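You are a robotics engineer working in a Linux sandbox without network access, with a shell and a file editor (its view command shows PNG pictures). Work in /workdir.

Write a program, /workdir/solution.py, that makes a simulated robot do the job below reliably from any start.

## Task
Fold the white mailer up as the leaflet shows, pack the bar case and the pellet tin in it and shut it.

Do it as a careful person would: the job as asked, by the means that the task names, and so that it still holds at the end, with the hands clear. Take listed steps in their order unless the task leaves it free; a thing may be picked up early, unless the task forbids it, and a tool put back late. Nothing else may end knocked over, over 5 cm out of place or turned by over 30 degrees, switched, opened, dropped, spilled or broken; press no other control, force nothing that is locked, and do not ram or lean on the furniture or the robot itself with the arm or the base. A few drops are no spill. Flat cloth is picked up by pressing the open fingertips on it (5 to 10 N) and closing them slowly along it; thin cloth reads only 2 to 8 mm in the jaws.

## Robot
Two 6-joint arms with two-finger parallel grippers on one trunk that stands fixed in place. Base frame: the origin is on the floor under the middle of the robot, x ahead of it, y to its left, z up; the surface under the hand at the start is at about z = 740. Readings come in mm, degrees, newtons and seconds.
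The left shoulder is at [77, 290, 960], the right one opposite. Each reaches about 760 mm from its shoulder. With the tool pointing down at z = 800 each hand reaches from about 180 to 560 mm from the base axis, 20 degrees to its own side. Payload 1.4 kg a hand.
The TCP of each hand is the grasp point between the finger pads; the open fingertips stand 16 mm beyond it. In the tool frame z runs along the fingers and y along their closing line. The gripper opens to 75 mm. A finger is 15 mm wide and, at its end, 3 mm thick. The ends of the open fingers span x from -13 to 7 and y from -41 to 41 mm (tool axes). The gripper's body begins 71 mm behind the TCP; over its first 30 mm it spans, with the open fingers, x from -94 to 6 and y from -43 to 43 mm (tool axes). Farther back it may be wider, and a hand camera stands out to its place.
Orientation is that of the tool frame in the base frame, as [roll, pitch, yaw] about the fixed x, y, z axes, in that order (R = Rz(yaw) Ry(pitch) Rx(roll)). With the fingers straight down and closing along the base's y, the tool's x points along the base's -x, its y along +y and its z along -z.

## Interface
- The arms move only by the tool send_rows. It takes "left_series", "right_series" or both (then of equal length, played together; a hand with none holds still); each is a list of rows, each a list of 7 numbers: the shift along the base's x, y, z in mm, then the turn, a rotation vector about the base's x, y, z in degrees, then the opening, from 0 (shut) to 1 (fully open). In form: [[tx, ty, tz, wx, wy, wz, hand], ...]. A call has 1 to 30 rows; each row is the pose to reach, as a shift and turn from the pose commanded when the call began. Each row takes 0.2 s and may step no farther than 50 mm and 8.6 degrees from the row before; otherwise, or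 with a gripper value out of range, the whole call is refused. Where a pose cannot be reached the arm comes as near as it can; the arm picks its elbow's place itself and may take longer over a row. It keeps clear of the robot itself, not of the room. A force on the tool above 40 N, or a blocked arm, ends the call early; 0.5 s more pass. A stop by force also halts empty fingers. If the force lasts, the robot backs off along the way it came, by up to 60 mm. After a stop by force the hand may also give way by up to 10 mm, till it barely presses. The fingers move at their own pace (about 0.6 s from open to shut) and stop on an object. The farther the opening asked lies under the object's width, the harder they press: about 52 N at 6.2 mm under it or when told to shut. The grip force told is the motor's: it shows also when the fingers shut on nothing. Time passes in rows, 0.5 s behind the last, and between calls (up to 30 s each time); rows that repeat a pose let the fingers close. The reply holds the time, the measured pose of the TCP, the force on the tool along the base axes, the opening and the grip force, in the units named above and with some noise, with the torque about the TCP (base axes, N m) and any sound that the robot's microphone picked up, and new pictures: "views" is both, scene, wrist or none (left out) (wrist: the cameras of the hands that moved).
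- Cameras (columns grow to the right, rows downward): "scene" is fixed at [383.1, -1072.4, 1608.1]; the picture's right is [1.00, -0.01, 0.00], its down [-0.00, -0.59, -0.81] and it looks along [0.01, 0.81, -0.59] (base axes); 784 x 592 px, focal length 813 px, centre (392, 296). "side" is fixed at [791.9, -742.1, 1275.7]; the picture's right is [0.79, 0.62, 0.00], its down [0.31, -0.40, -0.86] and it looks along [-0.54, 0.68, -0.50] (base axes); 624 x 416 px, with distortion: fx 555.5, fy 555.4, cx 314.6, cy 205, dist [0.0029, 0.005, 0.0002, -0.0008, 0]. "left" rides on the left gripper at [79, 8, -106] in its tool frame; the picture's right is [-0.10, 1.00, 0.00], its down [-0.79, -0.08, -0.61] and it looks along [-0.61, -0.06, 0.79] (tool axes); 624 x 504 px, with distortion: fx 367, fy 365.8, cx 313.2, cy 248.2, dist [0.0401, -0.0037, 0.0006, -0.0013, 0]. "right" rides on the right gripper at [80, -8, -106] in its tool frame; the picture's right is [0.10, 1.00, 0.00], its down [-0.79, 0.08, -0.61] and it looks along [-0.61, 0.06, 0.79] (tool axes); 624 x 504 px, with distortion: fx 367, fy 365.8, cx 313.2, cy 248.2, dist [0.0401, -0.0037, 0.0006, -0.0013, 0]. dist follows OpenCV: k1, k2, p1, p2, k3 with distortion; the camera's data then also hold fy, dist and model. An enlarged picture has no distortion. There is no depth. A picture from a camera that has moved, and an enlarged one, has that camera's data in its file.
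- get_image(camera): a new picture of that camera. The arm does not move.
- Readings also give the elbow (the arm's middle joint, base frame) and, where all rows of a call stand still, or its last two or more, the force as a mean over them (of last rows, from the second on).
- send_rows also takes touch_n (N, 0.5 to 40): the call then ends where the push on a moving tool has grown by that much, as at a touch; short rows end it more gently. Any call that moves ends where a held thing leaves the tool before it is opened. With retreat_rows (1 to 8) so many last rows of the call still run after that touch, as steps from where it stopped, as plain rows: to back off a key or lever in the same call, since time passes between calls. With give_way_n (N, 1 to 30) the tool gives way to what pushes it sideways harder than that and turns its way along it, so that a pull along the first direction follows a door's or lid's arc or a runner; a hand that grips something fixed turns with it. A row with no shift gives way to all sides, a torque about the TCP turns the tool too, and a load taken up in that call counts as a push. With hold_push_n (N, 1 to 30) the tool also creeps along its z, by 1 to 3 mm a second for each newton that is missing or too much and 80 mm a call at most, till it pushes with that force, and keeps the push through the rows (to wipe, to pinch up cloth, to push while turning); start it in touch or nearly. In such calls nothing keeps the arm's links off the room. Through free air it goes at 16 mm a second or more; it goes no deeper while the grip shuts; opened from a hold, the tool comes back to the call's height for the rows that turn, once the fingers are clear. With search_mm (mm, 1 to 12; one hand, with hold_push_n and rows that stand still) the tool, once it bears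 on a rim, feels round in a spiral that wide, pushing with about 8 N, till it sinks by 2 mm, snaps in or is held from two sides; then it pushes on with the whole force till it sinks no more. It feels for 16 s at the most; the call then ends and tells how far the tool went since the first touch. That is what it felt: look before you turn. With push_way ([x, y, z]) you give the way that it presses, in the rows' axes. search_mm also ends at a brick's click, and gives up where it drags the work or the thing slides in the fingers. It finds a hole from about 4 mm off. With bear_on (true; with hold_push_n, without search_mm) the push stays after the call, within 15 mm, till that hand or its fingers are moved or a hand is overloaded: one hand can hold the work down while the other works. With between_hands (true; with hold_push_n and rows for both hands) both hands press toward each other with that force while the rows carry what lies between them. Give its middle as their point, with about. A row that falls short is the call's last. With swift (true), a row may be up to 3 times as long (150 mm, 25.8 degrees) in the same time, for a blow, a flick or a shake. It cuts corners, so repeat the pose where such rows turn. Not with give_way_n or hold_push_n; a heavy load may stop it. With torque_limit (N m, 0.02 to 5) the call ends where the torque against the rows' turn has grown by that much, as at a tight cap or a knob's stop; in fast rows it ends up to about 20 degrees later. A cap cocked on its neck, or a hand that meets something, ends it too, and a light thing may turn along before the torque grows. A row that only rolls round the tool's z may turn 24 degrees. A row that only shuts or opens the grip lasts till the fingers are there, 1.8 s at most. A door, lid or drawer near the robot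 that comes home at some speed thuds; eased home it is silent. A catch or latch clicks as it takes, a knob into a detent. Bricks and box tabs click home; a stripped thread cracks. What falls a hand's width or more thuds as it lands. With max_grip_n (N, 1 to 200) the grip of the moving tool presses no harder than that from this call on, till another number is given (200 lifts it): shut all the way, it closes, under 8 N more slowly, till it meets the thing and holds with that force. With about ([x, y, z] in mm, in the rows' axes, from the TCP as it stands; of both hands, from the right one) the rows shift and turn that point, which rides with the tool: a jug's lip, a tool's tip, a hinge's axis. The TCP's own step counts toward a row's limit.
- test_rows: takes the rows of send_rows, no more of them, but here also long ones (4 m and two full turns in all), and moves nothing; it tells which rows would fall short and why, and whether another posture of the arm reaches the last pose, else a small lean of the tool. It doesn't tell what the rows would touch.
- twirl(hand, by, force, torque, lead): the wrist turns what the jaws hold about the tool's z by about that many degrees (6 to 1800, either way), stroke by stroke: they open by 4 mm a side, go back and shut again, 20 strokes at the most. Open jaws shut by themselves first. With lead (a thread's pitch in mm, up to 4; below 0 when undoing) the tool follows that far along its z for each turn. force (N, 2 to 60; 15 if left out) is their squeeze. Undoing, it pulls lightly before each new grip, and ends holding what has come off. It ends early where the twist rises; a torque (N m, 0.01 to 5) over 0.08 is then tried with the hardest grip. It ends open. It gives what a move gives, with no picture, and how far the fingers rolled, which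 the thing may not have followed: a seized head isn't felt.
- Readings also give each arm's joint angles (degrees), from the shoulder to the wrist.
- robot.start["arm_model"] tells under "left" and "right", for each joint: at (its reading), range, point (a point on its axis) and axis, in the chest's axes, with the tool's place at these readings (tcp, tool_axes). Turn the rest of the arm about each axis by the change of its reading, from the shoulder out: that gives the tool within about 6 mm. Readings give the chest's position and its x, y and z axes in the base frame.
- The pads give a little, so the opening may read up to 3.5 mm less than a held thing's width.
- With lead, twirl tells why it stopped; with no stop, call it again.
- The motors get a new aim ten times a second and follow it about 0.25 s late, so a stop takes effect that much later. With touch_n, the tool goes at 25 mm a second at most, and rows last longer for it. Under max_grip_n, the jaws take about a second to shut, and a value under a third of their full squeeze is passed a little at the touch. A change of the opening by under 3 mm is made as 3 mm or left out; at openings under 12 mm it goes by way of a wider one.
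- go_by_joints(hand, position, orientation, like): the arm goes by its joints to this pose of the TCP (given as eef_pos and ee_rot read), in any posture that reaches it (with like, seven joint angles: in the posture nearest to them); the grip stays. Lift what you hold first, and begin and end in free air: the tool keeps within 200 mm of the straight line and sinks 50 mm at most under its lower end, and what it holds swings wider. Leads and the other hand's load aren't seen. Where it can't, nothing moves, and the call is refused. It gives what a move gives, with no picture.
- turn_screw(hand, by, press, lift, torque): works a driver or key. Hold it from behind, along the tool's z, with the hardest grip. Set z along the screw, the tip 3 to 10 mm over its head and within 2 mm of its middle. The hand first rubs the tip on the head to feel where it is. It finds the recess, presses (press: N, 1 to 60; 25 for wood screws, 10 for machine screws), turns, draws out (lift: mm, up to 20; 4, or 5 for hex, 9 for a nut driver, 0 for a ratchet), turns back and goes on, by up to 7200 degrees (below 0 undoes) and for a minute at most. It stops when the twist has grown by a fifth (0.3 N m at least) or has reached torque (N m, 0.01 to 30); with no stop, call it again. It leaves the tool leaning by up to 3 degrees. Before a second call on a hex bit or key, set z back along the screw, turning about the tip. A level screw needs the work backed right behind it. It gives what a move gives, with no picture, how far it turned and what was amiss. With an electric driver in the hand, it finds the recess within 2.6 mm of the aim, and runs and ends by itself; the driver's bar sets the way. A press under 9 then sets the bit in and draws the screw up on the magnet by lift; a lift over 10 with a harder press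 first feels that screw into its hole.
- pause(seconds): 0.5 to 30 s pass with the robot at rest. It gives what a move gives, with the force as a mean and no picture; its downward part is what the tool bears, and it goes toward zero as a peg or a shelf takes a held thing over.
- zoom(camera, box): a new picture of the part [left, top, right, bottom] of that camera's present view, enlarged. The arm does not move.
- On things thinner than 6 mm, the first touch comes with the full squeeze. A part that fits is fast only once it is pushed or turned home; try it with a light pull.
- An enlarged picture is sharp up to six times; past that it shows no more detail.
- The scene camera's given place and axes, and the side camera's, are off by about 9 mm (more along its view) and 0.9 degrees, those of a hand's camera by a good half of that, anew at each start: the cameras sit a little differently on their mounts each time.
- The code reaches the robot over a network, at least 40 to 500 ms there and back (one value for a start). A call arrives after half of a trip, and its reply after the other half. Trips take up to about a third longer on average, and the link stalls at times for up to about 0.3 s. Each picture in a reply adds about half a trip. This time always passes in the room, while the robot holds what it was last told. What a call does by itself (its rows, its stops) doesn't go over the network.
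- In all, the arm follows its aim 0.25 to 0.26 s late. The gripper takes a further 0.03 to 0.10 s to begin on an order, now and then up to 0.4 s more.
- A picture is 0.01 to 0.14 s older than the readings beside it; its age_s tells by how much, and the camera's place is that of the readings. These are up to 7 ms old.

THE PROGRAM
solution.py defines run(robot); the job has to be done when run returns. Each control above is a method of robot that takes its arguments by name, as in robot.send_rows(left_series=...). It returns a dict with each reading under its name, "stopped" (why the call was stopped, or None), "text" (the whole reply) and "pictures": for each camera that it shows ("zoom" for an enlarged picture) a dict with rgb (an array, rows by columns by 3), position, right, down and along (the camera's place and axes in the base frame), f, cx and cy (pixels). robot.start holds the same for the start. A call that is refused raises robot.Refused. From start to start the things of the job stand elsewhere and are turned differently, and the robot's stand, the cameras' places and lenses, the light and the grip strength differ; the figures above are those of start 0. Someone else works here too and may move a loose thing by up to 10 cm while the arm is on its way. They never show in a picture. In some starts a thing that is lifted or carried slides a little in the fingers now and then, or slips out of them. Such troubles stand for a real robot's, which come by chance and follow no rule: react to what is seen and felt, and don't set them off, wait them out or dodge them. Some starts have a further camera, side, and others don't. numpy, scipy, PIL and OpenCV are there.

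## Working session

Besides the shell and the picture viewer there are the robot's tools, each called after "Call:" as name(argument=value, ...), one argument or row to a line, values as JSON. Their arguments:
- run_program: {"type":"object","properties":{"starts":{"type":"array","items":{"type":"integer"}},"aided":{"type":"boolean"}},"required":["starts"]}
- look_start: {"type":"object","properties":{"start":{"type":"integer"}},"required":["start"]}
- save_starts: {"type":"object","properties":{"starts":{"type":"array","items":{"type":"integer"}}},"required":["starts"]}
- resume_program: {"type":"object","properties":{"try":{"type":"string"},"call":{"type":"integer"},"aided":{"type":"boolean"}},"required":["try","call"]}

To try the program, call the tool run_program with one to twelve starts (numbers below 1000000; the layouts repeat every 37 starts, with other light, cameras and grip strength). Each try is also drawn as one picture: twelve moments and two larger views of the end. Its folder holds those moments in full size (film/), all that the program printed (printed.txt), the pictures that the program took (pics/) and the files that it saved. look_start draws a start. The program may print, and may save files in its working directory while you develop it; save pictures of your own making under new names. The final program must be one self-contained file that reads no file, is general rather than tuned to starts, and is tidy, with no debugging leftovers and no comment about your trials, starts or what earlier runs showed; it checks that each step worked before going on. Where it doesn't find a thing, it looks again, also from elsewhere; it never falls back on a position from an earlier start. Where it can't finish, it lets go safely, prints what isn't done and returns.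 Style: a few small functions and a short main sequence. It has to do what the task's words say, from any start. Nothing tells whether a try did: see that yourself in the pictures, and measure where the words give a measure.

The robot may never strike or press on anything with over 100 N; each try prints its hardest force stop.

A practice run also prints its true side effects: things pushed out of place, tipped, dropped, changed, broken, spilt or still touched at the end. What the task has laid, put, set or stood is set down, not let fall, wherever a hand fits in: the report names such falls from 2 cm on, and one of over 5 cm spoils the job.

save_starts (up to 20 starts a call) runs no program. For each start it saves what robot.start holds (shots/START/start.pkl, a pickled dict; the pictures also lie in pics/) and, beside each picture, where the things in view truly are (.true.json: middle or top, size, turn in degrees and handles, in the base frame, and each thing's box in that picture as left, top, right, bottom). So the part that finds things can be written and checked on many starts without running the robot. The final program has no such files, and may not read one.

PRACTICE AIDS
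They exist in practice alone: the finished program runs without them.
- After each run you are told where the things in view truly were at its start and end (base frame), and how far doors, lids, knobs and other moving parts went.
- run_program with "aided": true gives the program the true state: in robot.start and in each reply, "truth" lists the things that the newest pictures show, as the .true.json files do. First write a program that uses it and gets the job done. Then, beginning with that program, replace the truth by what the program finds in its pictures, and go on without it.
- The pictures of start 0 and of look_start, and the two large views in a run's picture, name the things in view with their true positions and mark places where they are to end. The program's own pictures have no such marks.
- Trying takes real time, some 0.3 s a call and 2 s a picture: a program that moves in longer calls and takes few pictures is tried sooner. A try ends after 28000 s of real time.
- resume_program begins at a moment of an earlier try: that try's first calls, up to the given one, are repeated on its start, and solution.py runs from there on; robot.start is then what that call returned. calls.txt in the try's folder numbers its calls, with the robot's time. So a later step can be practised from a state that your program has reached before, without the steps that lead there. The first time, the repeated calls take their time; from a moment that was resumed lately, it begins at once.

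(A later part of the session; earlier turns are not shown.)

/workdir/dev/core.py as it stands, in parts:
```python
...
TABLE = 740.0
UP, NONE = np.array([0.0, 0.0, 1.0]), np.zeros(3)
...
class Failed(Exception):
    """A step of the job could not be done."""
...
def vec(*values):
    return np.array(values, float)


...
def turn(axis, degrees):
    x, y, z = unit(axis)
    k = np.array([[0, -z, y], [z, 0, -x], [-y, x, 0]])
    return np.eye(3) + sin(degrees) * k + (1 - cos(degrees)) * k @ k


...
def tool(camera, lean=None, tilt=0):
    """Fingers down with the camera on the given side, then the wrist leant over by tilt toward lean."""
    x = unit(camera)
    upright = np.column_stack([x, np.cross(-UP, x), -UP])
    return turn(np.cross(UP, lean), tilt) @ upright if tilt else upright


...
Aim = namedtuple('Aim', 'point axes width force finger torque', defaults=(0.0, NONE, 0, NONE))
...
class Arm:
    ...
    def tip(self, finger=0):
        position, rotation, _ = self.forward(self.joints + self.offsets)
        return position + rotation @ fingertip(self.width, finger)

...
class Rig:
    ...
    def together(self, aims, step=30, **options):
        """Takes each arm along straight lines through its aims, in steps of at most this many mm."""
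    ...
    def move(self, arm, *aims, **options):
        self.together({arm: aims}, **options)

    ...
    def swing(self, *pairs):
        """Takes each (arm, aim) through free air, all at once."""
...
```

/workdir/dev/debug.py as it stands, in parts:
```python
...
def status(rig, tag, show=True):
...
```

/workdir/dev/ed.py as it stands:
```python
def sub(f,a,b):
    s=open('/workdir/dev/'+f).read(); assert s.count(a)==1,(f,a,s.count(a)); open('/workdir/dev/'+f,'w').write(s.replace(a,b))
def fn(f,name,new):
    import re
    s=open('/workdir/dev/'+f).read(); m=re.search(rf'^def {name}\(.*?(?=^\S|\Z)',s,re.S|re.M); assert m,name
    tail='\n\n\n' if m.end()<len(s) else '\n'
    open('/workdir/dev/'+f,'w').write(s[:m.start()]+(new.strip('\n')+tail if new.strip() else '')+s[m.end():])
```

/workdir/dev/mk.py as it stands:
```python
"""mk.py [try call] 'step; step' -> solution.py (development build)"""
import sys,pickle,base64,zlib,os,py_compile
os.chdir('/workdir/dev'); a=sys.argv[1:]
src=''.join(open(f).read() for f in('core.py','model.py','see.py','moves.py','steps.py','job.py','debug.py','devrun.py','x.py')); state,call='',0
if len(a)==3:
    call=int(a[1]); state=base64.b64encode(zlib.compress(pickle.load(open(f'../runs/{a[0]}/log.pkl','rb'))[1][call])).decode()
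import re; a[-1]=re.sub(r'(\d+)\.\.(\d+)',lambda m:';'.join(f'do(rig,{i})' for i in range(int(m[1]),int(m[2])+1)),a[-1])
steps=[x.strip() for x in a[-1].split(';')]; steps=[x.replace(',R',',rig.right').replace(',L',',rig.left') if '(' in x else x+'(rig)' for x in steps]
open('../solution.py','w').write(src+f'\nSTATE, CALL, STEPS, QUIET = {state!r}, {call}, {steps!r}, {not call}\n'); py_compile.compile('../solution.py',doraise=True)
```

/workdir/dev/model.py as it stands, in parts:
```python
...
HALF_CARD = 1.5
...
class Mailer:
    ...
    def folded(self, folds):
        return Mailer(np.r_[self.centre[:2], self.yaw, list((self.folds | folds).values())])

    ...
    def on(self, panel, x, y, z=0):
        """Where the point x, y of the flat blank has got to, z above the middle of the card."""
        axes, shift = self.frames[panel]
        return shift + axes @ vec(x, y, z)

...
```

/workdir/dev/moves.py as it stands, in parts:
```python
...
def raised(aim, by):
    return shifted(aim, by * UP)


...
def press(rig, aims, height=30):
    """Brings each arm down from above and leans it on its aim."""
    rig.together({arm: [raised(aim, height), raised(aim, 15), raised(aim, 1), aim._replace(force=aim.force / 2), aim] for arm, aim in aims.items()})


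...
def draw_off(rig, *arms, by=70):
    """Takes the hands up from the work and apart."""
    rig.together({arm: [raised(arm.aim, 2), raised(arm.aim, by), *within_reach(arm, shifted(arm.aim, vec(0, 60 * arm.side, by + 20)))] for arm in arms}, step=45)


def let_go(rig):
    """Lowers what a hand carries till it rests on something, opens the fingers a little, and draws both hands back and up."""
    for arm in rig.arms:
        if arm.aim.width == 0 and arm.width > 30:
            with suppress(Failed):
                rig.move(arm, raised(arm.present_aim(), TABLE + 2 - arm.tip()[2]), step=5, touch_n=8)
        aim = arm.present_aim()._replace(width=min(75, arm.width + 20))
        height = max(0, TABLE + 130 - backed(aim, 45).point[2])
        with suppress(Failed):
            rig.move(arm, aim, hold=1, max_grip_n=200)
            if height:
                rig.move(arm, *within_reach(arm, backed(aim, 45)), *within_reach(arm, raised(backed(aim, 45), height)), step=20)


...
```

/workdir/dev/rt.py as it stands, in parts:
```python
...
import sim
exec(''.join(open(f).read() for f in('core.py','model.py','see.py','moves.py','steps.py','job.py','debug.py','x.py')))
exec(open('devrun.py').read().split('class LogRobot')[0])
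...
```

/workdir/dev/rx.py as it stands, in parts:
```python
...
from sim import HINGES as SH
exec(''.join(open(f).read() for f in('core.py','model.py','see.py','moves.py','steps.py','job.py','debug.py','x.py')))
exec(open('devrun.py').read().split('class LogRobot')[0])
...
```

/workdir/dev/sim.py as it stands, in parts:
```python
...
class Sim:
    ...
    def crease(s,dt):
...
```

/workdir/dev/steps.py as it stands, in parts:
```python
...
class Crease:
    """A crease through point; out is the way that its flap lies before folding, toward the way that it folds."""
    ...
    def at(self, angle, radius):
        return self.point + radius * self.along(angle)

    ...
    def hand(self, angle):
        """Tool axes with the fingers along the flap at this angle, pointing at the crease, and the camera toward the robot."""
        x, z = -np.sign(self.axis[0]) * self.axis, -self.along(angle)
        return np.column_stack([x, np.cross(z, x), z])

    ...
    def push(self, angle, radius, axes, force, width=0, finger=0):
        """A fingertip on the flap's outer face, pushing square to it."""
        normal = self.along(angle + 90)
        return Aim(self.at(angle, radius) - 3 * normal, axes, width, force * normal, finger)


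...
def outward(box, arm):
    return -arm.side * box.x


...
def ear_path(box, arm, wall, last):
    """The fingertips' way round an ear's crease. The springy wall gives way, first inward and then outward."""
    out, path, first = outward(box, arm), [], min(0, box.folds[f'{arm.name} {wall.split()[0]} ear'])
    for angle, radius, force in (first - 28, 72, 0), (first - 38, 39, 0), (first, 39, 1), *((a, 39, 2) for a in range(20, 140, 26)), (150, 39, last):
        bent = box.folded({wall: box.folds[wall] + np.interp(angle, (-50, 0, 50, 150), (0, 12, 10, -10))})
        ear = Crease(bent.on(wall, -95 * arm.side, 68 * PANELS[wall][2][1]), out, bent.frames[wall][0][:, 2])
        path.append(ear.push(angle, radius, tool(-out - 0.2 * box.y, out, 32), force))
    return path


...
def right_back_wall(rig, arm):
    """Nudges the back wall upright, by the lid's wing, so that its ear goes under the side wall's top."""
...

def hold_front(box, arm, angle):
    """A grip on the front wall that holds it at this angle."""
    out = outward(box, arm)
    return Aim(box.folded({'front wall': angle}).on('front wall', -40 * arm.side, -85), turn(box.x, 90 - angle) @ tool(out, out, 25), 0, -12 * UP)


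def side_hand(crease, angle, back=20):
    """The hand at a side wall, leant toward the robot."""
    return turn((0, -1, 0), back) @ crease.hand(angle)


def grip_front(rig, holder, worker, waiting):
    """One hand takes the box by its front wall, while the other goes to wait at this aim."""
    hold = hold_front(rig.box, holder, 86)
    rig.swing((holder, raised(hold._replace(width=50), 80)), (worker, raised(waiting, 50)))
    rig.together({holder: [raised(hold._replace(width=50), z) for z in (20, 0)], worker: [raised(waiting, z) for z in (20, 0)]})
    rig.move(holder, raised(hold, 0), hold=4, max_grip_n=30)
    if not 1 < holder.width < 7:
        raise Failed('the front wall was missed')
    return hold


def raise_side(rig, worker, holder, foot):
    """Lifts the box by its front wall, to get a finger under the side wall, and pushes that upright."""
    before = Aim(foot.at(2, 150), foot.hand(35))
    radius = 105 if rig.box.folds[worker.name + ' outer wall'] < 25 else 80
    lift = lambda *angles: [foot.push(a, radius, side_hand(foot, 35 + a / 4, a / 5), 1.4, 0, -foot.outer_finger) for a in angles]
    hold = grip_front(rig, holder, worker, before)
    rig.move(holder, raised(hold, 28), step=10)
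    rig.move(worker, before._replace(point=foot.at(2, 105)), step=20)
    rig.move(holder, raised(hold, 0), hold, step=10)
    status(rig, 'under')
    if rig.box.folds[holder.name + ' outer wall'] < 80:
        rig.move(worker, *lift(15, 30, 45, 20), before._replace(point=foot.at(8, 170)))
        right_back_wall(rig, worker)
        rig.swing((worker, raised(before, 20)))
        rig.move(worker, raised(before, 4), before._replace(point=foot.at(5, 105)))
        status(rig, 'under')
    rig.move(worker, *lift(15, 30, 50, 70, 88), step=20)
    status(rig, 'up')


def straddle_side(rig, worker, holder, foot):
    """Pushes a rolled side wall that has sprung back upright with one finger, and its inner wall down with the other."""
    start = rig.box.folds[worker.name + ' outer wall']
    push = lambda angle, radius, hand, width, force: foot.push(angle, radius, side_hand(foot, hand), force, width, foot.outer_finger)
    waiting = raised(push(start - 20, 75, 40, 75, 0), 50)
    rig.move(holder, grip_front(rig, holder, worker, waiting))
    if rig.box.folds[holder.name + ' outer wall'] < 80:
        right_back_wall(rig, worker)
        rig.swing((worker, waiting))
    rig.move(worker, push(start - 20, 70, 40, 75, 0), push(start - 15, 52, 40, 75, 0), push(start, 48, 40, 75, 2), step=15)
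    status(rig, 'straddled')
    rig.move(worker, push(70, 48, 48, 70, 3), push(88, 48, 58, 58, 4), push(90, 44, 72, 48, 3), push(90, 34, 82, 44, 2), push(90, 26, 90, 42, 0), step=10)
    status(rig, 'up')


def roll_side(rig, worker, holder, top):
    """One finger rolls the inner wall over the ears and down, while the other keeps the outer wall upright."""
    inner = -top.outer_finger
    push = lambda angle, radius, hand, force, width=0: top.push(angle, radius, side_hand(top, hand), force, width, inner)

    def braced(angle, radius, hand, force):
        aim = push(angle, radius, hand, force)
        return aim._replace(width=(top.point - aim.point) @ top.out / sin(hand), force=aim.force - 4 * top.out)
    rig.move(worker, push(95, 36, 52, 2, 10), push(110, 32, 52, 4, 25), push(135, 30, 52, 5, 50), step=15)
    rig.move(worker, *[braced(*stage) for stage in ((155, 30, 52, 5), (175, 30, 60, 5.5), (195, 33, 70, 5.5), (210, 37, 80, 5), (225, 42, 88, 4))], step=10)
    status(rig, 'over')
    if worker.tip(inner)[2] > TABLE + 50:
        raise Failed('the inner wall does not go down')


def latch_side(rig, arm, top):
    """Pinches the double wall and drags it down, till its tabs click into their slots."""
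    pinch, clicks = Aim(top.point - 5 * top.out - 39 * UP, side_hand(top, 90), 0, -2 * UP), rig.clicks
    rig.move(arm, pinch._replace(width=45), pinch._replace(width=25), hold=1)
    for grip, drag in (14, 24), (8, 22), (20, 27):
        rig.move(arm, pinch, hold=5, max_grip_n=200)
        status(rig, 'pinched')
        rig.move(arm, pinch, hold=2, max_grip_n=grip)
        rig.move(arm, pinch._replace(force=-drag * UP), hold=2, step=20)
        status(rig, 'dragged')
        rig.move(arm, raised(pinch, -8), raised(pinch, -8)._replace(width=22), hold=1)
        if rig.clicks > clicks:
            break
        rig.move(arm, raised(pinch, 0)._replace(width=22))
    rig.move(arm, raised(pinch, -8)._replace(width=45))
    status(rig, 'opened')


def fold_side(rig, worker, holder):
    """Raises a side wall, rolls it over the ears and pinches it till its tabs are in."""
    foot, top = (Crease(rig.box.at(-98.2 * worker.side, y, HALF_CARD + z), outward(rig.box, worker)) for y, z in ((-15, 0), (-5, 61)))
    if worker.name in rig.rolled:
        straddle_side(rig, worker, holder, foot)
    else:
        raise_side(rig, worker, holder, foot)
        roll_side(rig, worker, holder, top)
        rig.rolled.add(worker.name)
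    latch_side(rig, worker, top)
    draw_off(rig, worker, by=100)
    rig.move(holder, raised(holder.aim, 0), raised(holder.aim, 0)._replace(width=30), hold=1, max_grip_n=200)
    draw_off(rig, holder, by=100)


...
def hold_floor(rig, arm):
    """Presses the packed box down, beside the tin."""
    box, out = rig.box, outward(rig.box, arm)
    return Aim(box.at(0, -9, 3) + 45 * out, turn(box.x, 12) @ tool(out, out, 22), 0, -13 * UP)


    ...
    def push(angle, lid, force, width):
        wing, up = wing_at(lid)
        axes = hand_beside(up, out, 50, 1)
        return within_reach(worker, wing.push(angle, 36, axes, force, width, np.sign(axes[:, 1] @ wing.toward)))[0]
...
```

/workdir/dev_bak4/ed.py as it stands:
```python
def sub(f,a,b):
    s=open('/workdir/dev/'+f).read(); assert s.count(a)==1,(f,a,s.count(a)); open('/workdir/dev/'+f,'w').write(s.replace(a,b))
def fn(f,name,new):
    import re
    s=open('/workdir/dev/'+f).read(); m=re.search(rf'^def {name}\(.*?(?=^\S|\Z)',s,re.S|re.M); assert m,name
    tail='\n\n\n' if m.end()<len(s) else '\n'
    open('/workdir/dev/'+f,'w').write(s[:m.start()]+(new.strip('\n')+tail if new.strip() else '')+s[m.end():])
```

View /tmp/f.png

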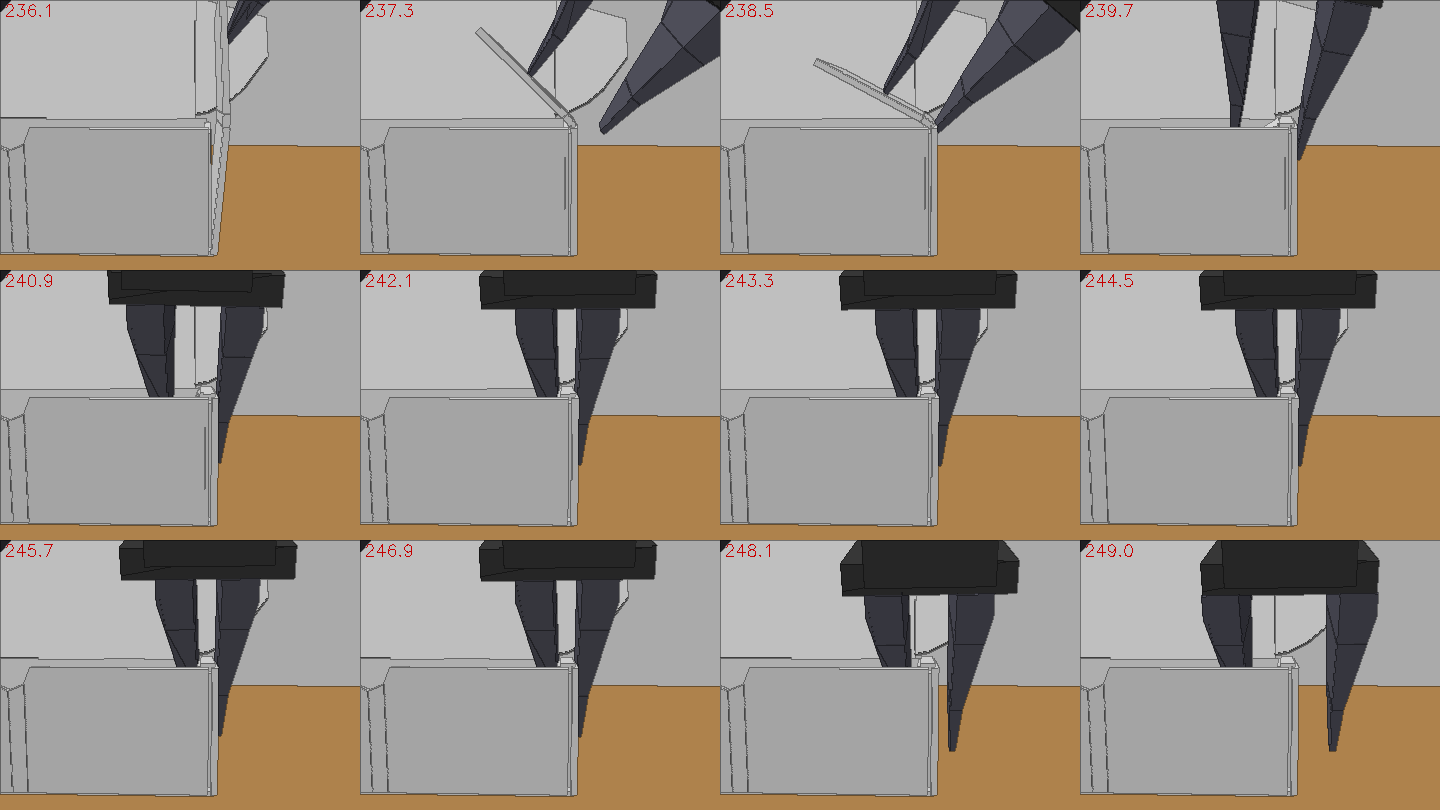

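```bash
cd /workdir/dev; export OMP_NUM_THREADS=1; python3 - <<'E'
from ed import *
sub('steps.py',"push(95, 36, 52, 2, 10), push(110, 32, 52, 4, 25), push(135, 30, 52, 5, 50)","push(95, 36, 52, 2, 10), push(110, 32, 48, 4, 25), push(135, 30, 44, 5, 55)")
sub('steps.py',"((155, 30, 52, 5), (175, 30, 60, 5.5), (195, 33, 70, 5.5), (210, 37, 80, 5), (225, 42, 88, 4))","((155, 30, 44, 5), (175, 30, 54, 5.5), (195, 33, 66, 5.5), (210, 37, 78, 5), (225, 42, 88, 4))")
E
(python3 rx.py "[dict(d=(x,0,z),latch=1) for x in (-7,0,6,11) for z in (-5,0,5)]" > /tmp/a.txt & python3 rx.py "[dict(d=(x,y,z),ear=e,mu=m,muf=f,bw=b,latch=1) for x,y,z in ((0,0,0),(7,5,3),(-5,-5,-3)) for e,m,f,b in ((1,.8,.3,82),(0,.3,1,85),(.7,.5,.8,80),(0,.8,.55,76))]" > /tmp/b.txt; wait); cat /tmp/a.txt /tmp/b.txt | grep -v heard | cut -c1-200
```

```text
{'d': (-7, 0, -5), 'latch': 1} ok latched minROW 90 maxEars 92 91 end [86 85 90 90 90 90 90 -2]
{'d': (-7, 0, 0), 'latch': 1} ok latched minROW 89 maxEars 93 91 end [86 84 90 90 90 90 90 -2]
{'d': (-7, 0, 5), 'latch': 1} ok latched minROW 90 maxEars 94 92 end [86 84 90 90 90 90 90 -2]
{'d': (0, 0, -5), 'latch': 1} ok latched minROW 90 maxEars 91 90 end [86 84 90 90 90 90 90 -2]
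{'d': (0, 0, 0), 'latch': 1} ok latched minROW 90 maxEars 91 91 end [86 84 90 90 90 90 90 -2]
{'d': (0, 0, 5), 'latch': 1} ok latched minROW 90 maxEars 91 91 end [86 85 90 90 90 90 90 -2]
{'d': (6, 0, -5), 'latch': 1} ok latched minROW 89 maxEars 90 90 end [86 85 90 90 90 90 90 -1]
{'d': (6, 0, 0), 'latch': 1} ok latched minROW 89 maxEars 90 90 end [86 85 90 90 90 90 90 -1]
{'d': (6, 0, 5), 'latch': 1} ok latched minROW 89 maxEars 90 90 end [86 85 90 90 90 90 90 -2]
{'d': (11, 0, -5), 'latch': 1} ok latched minROW 89 maxEars 90 90 end [86 85 90 90 90 90 90  4]
{'d': (11, 0, 0), 'latch': 1} ok latched minROW 89 maxEars 90 90 end [86 85 90 90 90 90 90  4]
{'d': (11, 0, 5), 'latch': 1} ok latched minROW 89 maxEars 90 90 end [86 85 90 90 90 90 90  0]
{'d': (0, 0, 0), 'ear': 1, 'mu': 0.8, 'muf': 0.3, 'bw': 82, 'latch': 1} ok latched minROW 88 maxEars 93 95 end [86 84 90 90 89 84 89 -1]
{'d': (0, 0, 0), 'ear': 0, 'mu': 0.3, 'muf': 1, 'bw': 85, 'latch': 1} ok latched minROW 89 maxEars 95 93 end [86 85 90 90 90 90 90 -2]
{'d': (0, 0, 0), 'ear': 0.7, 'mu': 0.5, 'muf': 0.8, 'bw': 80, 'latch': 1} ok latched minROW 88 maxEars 95 99 end [86 82 90 90 89 82 89 -1]
{'d': (0, 0, 0), 'ear': 0, 'mu': 0.8, 'muf': 0.55, 'bw': 76, 'latch': 1} ok latched minROW 88 maxEars 94 96 end [86 76 90 89 89 77 89 -1]
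{'d': (7, 5, 3), 'ear': 1, 'mu': 0.8, 'muf': 0.3, 'bw': 82, 'latch': 1} ok latched minROW 88 maxEars 94 95 end [86 84 90 90 89 83 89 -2]
{'d': (7, 5, 3), 'ear': 0, 'mu': 0.3, 'muf': 1, 'bw': 85, 'latch': 1} ok latched minROW 89 maxEars 91 91 end [86 85 90 90 90 90 90 -1]
{'d': (7, 5, 3), 'ear': 0.7, 'mu': 0.5, 'muf': 0.8, 'bw': 80, 'latch': 1} ok latched minROW 88 maxEars 91 99 end [86 82 90 90 89 81 89 -2]
{'d': (7, 5, 3), 'ear': 0, 'mu': 0.8, 'muf': 0.55, 'bw': 76, 'latch': 1} ok latched minROW 88 maxEars 90 96 end [86 75 90 89 88 76 89 -2]
{'d': (-5, -5, -3), 'ear': 1, 'mu': 0.8, 'muf': 0.3, 'bw': 82, 'latch': 1} ok latched minROW 88 maxEars 95 95 end [87 85 90 90 89 85 89 -1]
{'d': (-5, -5, -3), 'ear': 0, 'mu': 0.3, 'muf': 1, 'bw': 85, 'latch': 1} ok latched minROW 89 maxEars 97 94 end [86 85 90 90 90 90 90 -4]
{'d': (-5, -5, -3), 'ear': 0.7, 'mu': 0.5, 'muf': 0.8, 'bw': 80, 'latch': 1} ok latched minROW 89 maxEars 100 100 end [86 83 90 90 89 83 89 -2]
{'d': (-5, -5, -3), 'ear': 0, 'mu': 0.8, 'muf': 0.55, 'bw': 76, 'latch': 1} ok latched minROW 89 maxEars 97 96 end [86 77 90 89 89 78 89 -2]
```

```bash
cd /workdir/dev; export OMP_NUM_THREADS=1; python3 - <<'E'
from ed import *
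fn('steps.py','hold_front','')
fn('steps.py','side_hand','''
def side_creases(box, arm):
    """The creases at the foot and at the top of the upright side wall."""
    return [Crease(box.at(-98.2 * arm.side, y, HALF_CARD + z), outward(box, arm)) for y, z in ((-15, 0), (-5, 61))]


def side_hand(crease, angle, back=20):
    """The hand at a side wall, leant toward the robot."""
    return turn((0, -1, 0), back) @ crease.hand(angle)
''')
fn('steps.py','grip_front','''
def grip_front(rig, holder, worker, waiting):
    """One hand takes the box by its front wall and holds that upright, while the other goes to wait at this aim."""
    box, out = rig.box.folded({'front wall': 87}), outward(rig.box, holder)
    grip = Aim(box.on('front wall', -40 * holder.side, -85), turn(box.x, 3) @ tool(out, out, 25), 50)
    rig.swing((holder, raised(grip, 80)), (worker, raised(waiting, 50)))
    rig.together({holder: [raised(grip, 20), grip], worker: [raised(waiting, 20), waiting]})
    rig.move(holder, grip._replace(width=0), hold=4, max_grip_n=30)
    if not 1 < holder.width < 7:
        raise Failed('the front wall was missed')
    return holder.aim


def hold_down(rig, holder, grip):
    """Presses the box onto the table by its front wall. It slides a little with the hand."""
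    rig.move(holder, grip, grip._replace(force=-12 * UP), step=10)
    rig.belief.values[:2] += (holder.tip() - grip.point) @ rig.box.x * rig.box.x[:2]
''')
fn('steps.py','raise_side','''
def raise_side(rig, worker, holder):
    """Lifts the box by its front wall, to get a finger under the side wall, and pushes that upright."""
    foot, _ = side_creases(rig.box, worker)
    before = Aim(foot.at(2, 150), foot.hand(35))
    grip = grip_front(rig, holder, worker, before)
    rig.move(holder, raised(grip, 28), step=10)
    rig.move(worker, before._replace(point=foot.at(2, 105)), step=20)
    hold_down(rig, holder, grip)
    status(rig, 'under')
    foot, _ = side_creases(rig.box, worker)
    radius = 105 if rig.box.folds[worker.name + ' outer wall'] < 25 else 80
    lift = lambda *angles: [foot.push(a, radius, side_hand(foot, 35 + a / 4, a / 5), 1.4, 0, -foot.outer_finger) for a in angles]
    if rig.box.folds[holder.name + ' outer wall'] < 80:
        rig.move(worker, *lift(15, 30, 45, 20), before._replace(point=foot.at(8, 170)))
        right_back_wall(rig, worker)
        rig.swing((worker, raised(before, 20)))
        rig.move(worker, raised(before, 4), before._replace(point=foot.at(5, 105)))
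        status(rig, 'under')
    rig.move(worker, *lift(15, 30, 50, 70, 88), step=20)
    status(rig, 'up')
''')
fn('steps.py','straddle_side','''
def straddle_side(rig, worker, holder):
    """Pushes a rolled side wall that has sprung back upright with one finger, and its inner wall down with the other."""
    def push(angle, radius, hand, width, force):
        foot, _ = side_creases(rig.box, worker)
        return foot.push(angle, radius, side_hand(foot, hand), force, width, foot.outer_finger)
    start = rig.box.folds[worker.name + ' outer wall']
    waiting = raised(push(start - 20, 75, 40, 75, 0), 50)
    hold_down(rig, holder, grip_front(rig, holder, worker, waiting))
    if rig.box.folds[holder.name + ' outer wall'] < 80:
        right_back_wall(rig, worker)
        rig.swing((worker, waiting))
    rig.move(worker, push(start - 20, 70, 40, 75, 0), push(start - 15, 52, 40, 75, 0), push(start, 48, 40, 75, 2), step=15)
    status(rig, 'straddled')
    rig.move(worker, push(70, 48, 48, 70, 3), push(88, 48, 58, 58, 4), push(90, 44, 72, 48, 3), push(90, 34, 82, 44, 2), push(90, 26, 90, 42, 0), step=10)
    status(rig, 'up')
''')
sub('steps.py','def roll_side(rig, worker, holder, top):','def roll_side(rig, worker):')
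sub('steps.py','    inner = -top.outer_finger\n','    _, top = side_creases(rig.box, worker)\n    inner = -top.outer_finger\n')
sub('steps.py','def latch_side(rig, arm, top):','def latch_side(rig, arm):')
sub('steps.py',"    pinch, clicks = Aim(top.point","    _, top = side_creases(rig.box, arm)\n    pinch, clicks = Aim(top.point")
fn('steps.py','fold_side','''
def fold_side(rig, worker, holder):
    """Raises a side wall, rolls it over the ears and pinches it till its tabs are in."""
    if worker.name in rig.rolled:
        straddle_side(rig, worker, holder)
    else:
        raise_side(rig, worker, holder)
        roll_side(rig, worker)
        rig.rolled.add(worker.name)
    latch_side(rig, worker)
    draw_off(rig, worker, by=100)
    rig.move(holder, raised(holder.aim, 0), raised(holder.aim, 0)._replace(width=30), hold=1, max_grip_n=200)
    draw_off(rig, holder, by=100)
''')
sub('steps.py',"""        path.append(ear.push(angle, radius, tool(-out - 0.2 * box.y, out, 32), force))
""","""        aim = ear.push(angle, radius, tool(-out - 0.2 * box.y, out, 32), force)
        path.append(aim._replace(point=np.maximum(aim.point, (TABLE + 10) * UP - 1e3 * (1 - UP))))
""")
sub('steps.py',"aim._replace(point=np.maximum(aim.point, (TABLE + 10) * UP - 1e3 * (1 - UP)))","aim._replace(point=vec(*aim.point[:2], max(aim.point[2], TABLE + 10)))")
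sub('steps.py',"Aim(box.at(0, -9, 3) + 45 * out, turn(box.x, 12) @ tool(out, out, 22), 0, -13 * UP)","Aim(box.at(0, -7, 3) + 45 * out, turn(box.x, 19) @ tool(out, out, 25), 0, -11 * UP)")
sub('moves.py',"[raised(aim, height), raised(aim, 15), raised(aim, 1), aim._replace(force=aim.force / 2), aim]","[*(raised(aim, z) for z in (height, 15, 8, 3, 0)), aim._replace(force=aim.force / 2), aim]")
sub('moves.py',"    for arm in rig.arms:\n        if arm.aim.width == 0 and","    for arm in sorted(rig.arms, key=lambda arm: -arm.aim.force[2]):\n        if arm.aim.width == 0 and")
E
python3 mk.py '0..17'; timeout 560 python3 rt.py faced x '7..17' 2>&1 | cut -c1-170 | grep -vE '^(wing|tuck|packed)' | tail -62
```

```text
ear: box 357,-0,-90 FW79 BW78 lid-20 | at358,-0,-90 FW70 BW77 lid-19 RFE156 | L -36,2,5 e -1,-1,2 F 1,-1,-16 | R 66,-42,20 e 3,-4,-2 F -4,-6,-0
ear: FW81 BW60 RFE83 RBE156 | R 68,50,24 e 5,11,1 F -6,5,-3
seen: box 358,0,-90 FW79 BW78 lid-20 RFE84 RBE83 | BW77 RBE83
ear: FW70 LFE156 | L -66,-42,20 e -3,-4,-2 F 4,-6,-0 | R 35,2,5 e -0,-1,2 F -0,-0,-15
ear: FW81 BW61 LFE83 LBE156 | L -68,50,24 e -5,11,1 F 5,5,-3
seen: box 358,-0,-90 FW79 BW78 lid-20 RFE84 RBE84 LFE85 LBE84 | BW78 LBE83
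under: box 358,3,-90 FW79 BW78 lid-20 RFE84 RBE84 LFE85 LBE84 | at357,1,-89 FW88 BW77 ROW6 RWT4 RIW3 | L -40,-58,30 e -3,-2,-3 F 1,0,-14 w3 | R 208,-15,3 e 2,0,-2 F -3,-2
righted: tilt4 FW91 BW91 lid-7 ROW15 RWT-0 RIW-0 RLW3 | R 100,62,110 e 0,-1,1 F -3,-4,0
under: tilt0 FW87 BW78 lid-19 ROW16 RLW-0 | R 201,-16,11 e -1,-1,0 F -2,-3,1
up: BW77 RFE89 RBE89 ROW86 RWT4 RIW3 | R 103,-16,107 e -2,-1,1 F -1,-4,0
over: BW79 RBE93 ROW90 RWT64 RIW77 | R 67,-3,38 e 1,2,3 F -5,2,-6 w32
  ~ heard: click, click
pinched: BW80 RBE90 ROW89 RWT85 RIW96 | R 97,-2,23 e 3,3,-1 F -1,-1,-3 w10
dragged: BW81 RWT88 RIW93 | R 97,-3,21 e 3,2,-3 F -2,-1,-25 w10
opened: BW82 RWT86 RIW89 | R 96,-4,14 e 3,1,-1 F -0,-1,-1 w45
seen: box 357,1,-89 FW85 BW84 lid-20 RFE82 RBE82 ROW87 RWT81 RIW86 LFE84 LBE84 | BW83 RWT89 RIW90
under: at355,2,-89 FW88 BW84 RWT90 LOW7 LWT4 LIW4 | L -205,-15,3 e -1,-0,-2 F 2,-2,2 | R 40,-58,30 e 1,-2,-3 F -0,-0,-13 w3
up: at355,3,-89 FW87 LFE89 LBE89 LOW86 LIW3 | L -103,-15,107 e 2,0,1 F 1,-4,0
over: at355,2,-89 ROW90 LOW90 LWT90 LIW49 | L -67,-2,38 e -1,3,3 F 5,2,-5 w32
  ~ heard: click, click
pinched: BW85 LIW90 | L -96,-2,23 e -3,3,-1 F 0,-1,-3 w10
dragged: LWT91
opened: BW84 LWT90 | L -97,-5,14 e -4,0,-1 F -1,-1,-1 w45
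seen: box 356,3,-89 FW81 BW86 lid-21 RFE80 RBE81 ROW86 RWT80 RIW86 LFE82 LBE82 LOW86 LWT80 LIW86 | FW84
bar case [380. 479. -80.] [381.  478.  -80.1]:
fetched: @b0,8,86,-1 | L 0,6,82 e 0,-3,-3 F 3,3,2 w43 SWING left finger 0 x bar case
laid: @b-2,6,10,-1 | L 0,6,6 e 0,-3,-1 F -1,-0,-1 w54
seen: box 356,3,-89 FW82 BW85 lid-20 RFE80 RBE81 ROW86 RWT79 RIW86 LFE80 LBE81 LOW86 LWT79 LIW86 |
before: | L -0,-35,6 e -0,-3,-2 F -1,-1,-1
shoved: @b-1,29,10,-2 | L 1,-20,8 e 1,-4,0 F 2,5,-1 w43
seen: box 356,2,-89 FW81 BW85 lid-20 RFE79 RBE81 ROW86 RWT78 RIW86 LFE80 LBE81 LOW86 LWT78 LIW86 |
pellet tin [ 378. -478.    0.] [ 377. -477.    0.]:
fetched: @p-0,-11,87 | R -1,-18,83 e -1,-2,-2 F -3,3,1 w52 SWING right finger 0 x pellet tin
in: at360,3,-89 @b-0,32,10,0 @p3,-16,12 | R 1,-18,8 e 2,-4,-2 F -2,4,-0 w52
laid: at361,3,-89 @b-0,31,10,0 @p3,-17,10 | R -1,-16,6 e -1,-2,-1 F 1,1,-1 w66
seen: box 361,3,-89 FW82 BW85 lid-20 RFE79 RBE81 ROW86 RWT77 RIW85 LFE80 LBE81 LOW86 LWT77 LIW86 |
gripped: BW87 lid-14 TF2 @b-0,30,10,0 | L -45,-8,5 e -0,-1,2 F 1,0,-17 | R 36,93,189 e 1,0,1 F -2,-4,-1 w3
rolled: BW84 lid-41 TF107 @b-1,31,10,0 @p2,-16,10 | R 35,110,146 e -0,-4,1 F -3,1,-4 w3
let go: lid-24 TF55 RLW-1 | R 110,110,157 e 0,0,1 F 1,-3,1 w40
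seen: box 362,3,-89 FW82 BW85 lid-20 TF55 RFE79 RBE81 ROW87 RWT76 RIW85 LFE80 LBE81 LOW87 LWT76 LIW85 | lid-19 RLW-0
gripped: at362,3,-89 BW87 lid-10 RLW1 @b-1,30,10,0 @p2,-17,10 | R 110,68,118 e -1,-2,2 F -1,-3,-1 w3
rolled: BW85 lid-7 RLW90 @b-1,31,10,1 | R 86,47,124 e -1,1,3 F -4,2,-1 w3
let go: BW84 lid-19 RLW45 | R 151,26,165 e 0,0,2 F 1,-2,-1 w45
pinched: at363,4,-88 BW88 lid-9 RLW179 @b-1,30,10,0 @p2,-17,10 | R 58,65,119 e 7,-0,2 F -6,1,-2 w3
let go: BW84 lid-19 RLW101 | R 132,44,157 e 1,1,2 F 1,2,1
seen: box 363,4,-88 FW82 BW85 lid-20 TF56 RFE80 RBE81 RLW99 ROW88 RWT75 RIW85 LFE80 LBE81 LOW88 LWT75 LIW85 | RLW99
gripped: BW88 lid-10 LLW1 @b-1,31,10,0 | L -110,68,118 e 0,-2,2 F 1,-3,-1 w3 | R 45,-8,5 e -0,-1,2 F -1,0,-16
rolled: BW84 lid-7 LLW90 | L -86,47,124 e 1,-0,2 F 4,2,-2 w3
let go: lid-19 LLW45 | L -151,26,165 e 0,0,1 F -2,-2,-1 w45
pinched: at363,4,-89 BW88 lid-8 LLW180 @b-0,31,10,1 @p3,-16,10 | L -57,64,119 e -6,-1,2 F 6,2,-2 w3
let go: at363,4,-88 BW84 lid-19 LLW102 @b0,31,10,0 @p2,-16,10 | L -132,44,156 e -1,1,1 F -1,2,1
seen: box 364,3,-88 FW82 BW85 lid-19 TF56 RFE80 RBE81 RLW100 ROW88 RWT74 RIW85 LFE80 LBE81 LLW98 LOW88 LWT74 LIW85 | LLW99
down: BW90 lid38 TF84 | L -192,79,129 e -2,1,-3 F 0,2,1 | R 3,-43,129 e 3,-0,-1 F 2,-2,-3 w50
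backed: | L 0,58,42 e 0,-0,0 F -0,-5,1
home: BW90 lid91 TF88 | L 1,73,42 e 1,-0,0 F 0,5,-1 | R 3,-6,63 e 3,-0,-10 F -0,2,-5 w50
home: at363,3,-88 @b-1,31,10,0 @p1,-17,10 | L -191,80,135 e -1,2,3 F -1,2,1
seen: box 363,3,-88 FW82 BW89 lid81 TF82 RFE80 RBE82 RLW100 ROW89 RWT74 RIW85 LFE80 LBE82 LLW98 LOW89 LWT74 LIW85 | lid88 TF91
```

```bash
cd /workdir/dev; python3 - <<'E'
from ed import *
sub('steps.py',"folded({'front wall': 87})","folded({'front wall': 86})")
sub('steps.py',"turn(box.x, 3) @ tool(out, out, 25), 50)","turn(box.x, 4) @ tool(out, out, 25), 50)")
E
cd ../runs; for s in 8 32 30 11; do echo "## $s"; awk '/^== .*do\(rig,16\)/{f=1} f' 031_start$s/status.txt | cut -c1-190 | grep -vE '^(==|backed|astray)'; done; ls 031_start32 031_start32/film
```

```text
## 8
down: lid44 TF70 | L -193,75,130 e -3,-3,-2 F -0,1,0 | R -3,-43,135 e -3,-0,4 F 1,1,-3 w50
tuck 40: lid48 TF86 | L -3,56,38 e -3,-2,-4 F 1,-4,2 | R -2,-44,121 e -2,-2,4 F -0,5,-4 w50
tuck 44: at358,-16,-88 lid40 TF115 | L -2,53,39 e -2,-5,-3 F 0,-6,-1 | R -1,-33,113 e -1,7,8 F 1,3,-3 w50
tuck 47: at358,-17,-87 BW90 lid47 @b-5,31,9,0 @p3,-16,10 | R 0,-34,103 e 0,2,5 F -0,8,-5 w50
tuck 56: at359,-18,-85 lid58 @b-4,30,10,0 | R 3,-39,84 e 3,2,1 F -1,6,-4 w50
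tuck 64: at358,-19,-83 lid67 @b-4,32,10,0 @p2,-16,10 | R 4,-41,68 e 4,3,-2 F 0,5,-2 w50
home: at354,-19,-83 FW89 BW91 lid91 TF88 @b-3,30,10,0 @p3,-18,10 | L -2,70,39 e -2,-3,-3 F 0,2,0 | R 9,-7,64 e 9,-2,-9 F -2,1,-7 w50
home: | L -191,74,131 e -1,-4,-1 F -0,-0,0
seen: box 369,-19,277 FW90 BW91 lid87 TF120 RFE84 RBE85 RLW102 ROW96 RWT64 RIW83 LFE54 LBE84 LLW101 LOW97 LWT81 LIW86 |
## 32
down: BW91 lid46 TF72 | L -193,78,130 e -3,-0,-2 F 0,1,1 | R 0,-45,129 e 0,-3,-2 F 1,0,-3 w50
tuck 40: at355,-13,-91 lid50 TF87 @p5,-17,10 | L -0,54,41 e -0,-4,-1 F 0,-2,0 | R 2,-45,116 e 2,-2,-1 F -0,4,-4 w50
tuck 44: at356,-13,-90 lid53 TF107 @b-6,30,10,0 @p6,-18,10 | L 0,53,42 e 0,-5,-0 F -1,-3,-1 | R 3,-40,105 e 3,-0,0 F 1,4,-4 w50
tuck 47: at357,-14,-88 lid57 TF116 @p5,-17,10 | R 5,-36,99 e 5,1,1 F -0,7,-4 w51
tuck 56: at357,-15,-87 lid67 @b-5,30,10,0 @p5,-16,10 | R 7,-39,83 e 7,2,-0 F 0,6,-3 w51
tuck 64: at357,-16,-86 lid74 TF114 @b-6,30,10,0 @p4,-17,10 | R 7,-41,68 e 7,3,-2 F 1,3,-2 w50
home: at356,-16,-85 BW90 FW87 lid87 TF92 @b-5,30,10,0 | L -2,73,41 e -2,0,-1 F -0,0,0 | R 9,-2,70 e 9,3,-3 F -2,0,-8 w49
home: at355,-16,-85 BW91 FW89 lid92 TF88 @b-5,31,10,0 @p5,-16,10 | L -195,77,133 e -5,-1,1 F -0,-1,1 | R 10,-4,64 e 10,2,1 F -2,1,-21 w50
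seen: box 347,-6,-83 FW90 BW91 lid88 TF122 RFE86 RBE104 RLW102 ROW94 RWT76 RIW85 LFE89 LBE89 LLW101 LOW93 LWT74 LIW85 |
## 30
down: lid44 TF76 @p4,-17,10 | L -192,77,132 e -2,-1,0 F -0,-1,-1 | R 0,-44,129 e 0,-2,-2 F -0,2,-3 w50
tuck 40: lid47 TF93 @p4,-17,10 | L 0,56,41 e 0,-2,-1 F 0,-4,-2 | R 1,-43,116 e 1,-1,-1 F 0,4,-4 w50
tuck 44: at365,-3,-89 TF114 @b-6,31,10,0 @p5,-17,10 | L -0,53,42 e -0,-5,-0 F 1,-3,-3 | R 2,-36,108 e 2,4,3 F 0,4,-4 w50
tuck 47: at366,-5,-86 BW90 lid56 TF116 @b-7,31,10,0 @p3,-16,10 | R 5,-36,97 e 5,0,-1 F -1,7,-4 w50
tuck 56: at367,-5,-84 lid66 @b-5,31,10,0 @p3,-17,10 | R 7,-40,81 e 7,1,-3 F -0,5,-3 w50
tuck 64: at366,-6,-84 lid74 @b-7,31,10,0 @p2,-16,10 | R 7,-42,67 e 7,2,-3 F -1,5,-1 w50
home: at364,-6,-82 FW89 BW91 lid91 TF88 @b-5,31,10,0 @p3,-17,10 | L -1,72,42 e -1,-1,0 F 0,0,-0 | R 9,-6,63 e 9,-1,-10 F -1,0,-7 w50
home: | L -191,76,132 e -1,-2,0 F -0,-0,0
seen: box 364,-6,278 FW91 BW90 lid88 TF93 RFE89 RBE85 RLW103 ROW94 RWT69 RIW84 LFE85 LBE90 LLW101 LOW85 LWT69 LIW84 |
## 11
down: at313,33,-92 BW91 lid44 TF77 @p4,-18,10 | L -195,72,128 e -5,-6,-4 F 0,0,-0 | R 0,-41,130 e 0,1,-0 F 1,1,-3 w50
tuck 40: at312,32,-90 lid48 TF93 @b-5,31,10,0 @p3,-18,10 | L -3,59,39 e -3,1,-3 F 1,-5,-2 | R 3,-41,118 e 3,1,0 F 0,3,-4 w50
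tuck 44: at311,32,-90 lid51 TF115 @p4,-17,10 | R 4,-36,108 e 4,4,3 F -2,6,-5 w50
tuck 47: at312,31,-88 BW90 lid58 @b-4,30,10,0 @p2,-18,10 | L -3,57,40 e -3,-1,-2 F 2,-7,-3 | R 6,-37,98 e 6,-0,0 F -3,9,-5 w50
tuck 56: at312,30,-87 lid70 @b-4,31,10,0 @p2,-17,10 | R 8,-40,78 e 8,1,-5 F -1,6,-4 w50
tuck 64: at311,29,-85 FW90 lid78 @b-4,30,10,0 @p3,-17,10 | R 11,-42,64 e 11,2,-6 F -1,6,-2 w50
home: at310,29,-85 FW89 BW91 lid91 TF88 | L -5,67,36 e -5,-6,-6 F -0,1,-0 | R 8,-5,64 e 8,1,-9 F -1,-1,-4 w50
home: | L -194,72,128 e -4,-6,-4 F 0,1,0 | R 10,-5,61 e 10,1,-2 F -2,0,-17 w50
seen: box 307,27,274 FW90 BW90 lid83 TF119 RFE89 RBE84 RLW100 ROW87 RWT58 RIW82 LFE84 LBE84 LLW102 LOW91 LWT74 LIW85 | at310,30,-85 @b-3,30,10,0
031_start32:
calls.txt
film
film.png
log.pkl
pics
printed.txt
solution.py
status.txt

031_start32/film:
00_0s.png
01_19s.png
02_47s.png
03_71s.png
04_98s.png
05_150s.png
06_232s.png
07_327s.png
08_413s.png
09_518s.png
10_712s.png
11_799s.png
```

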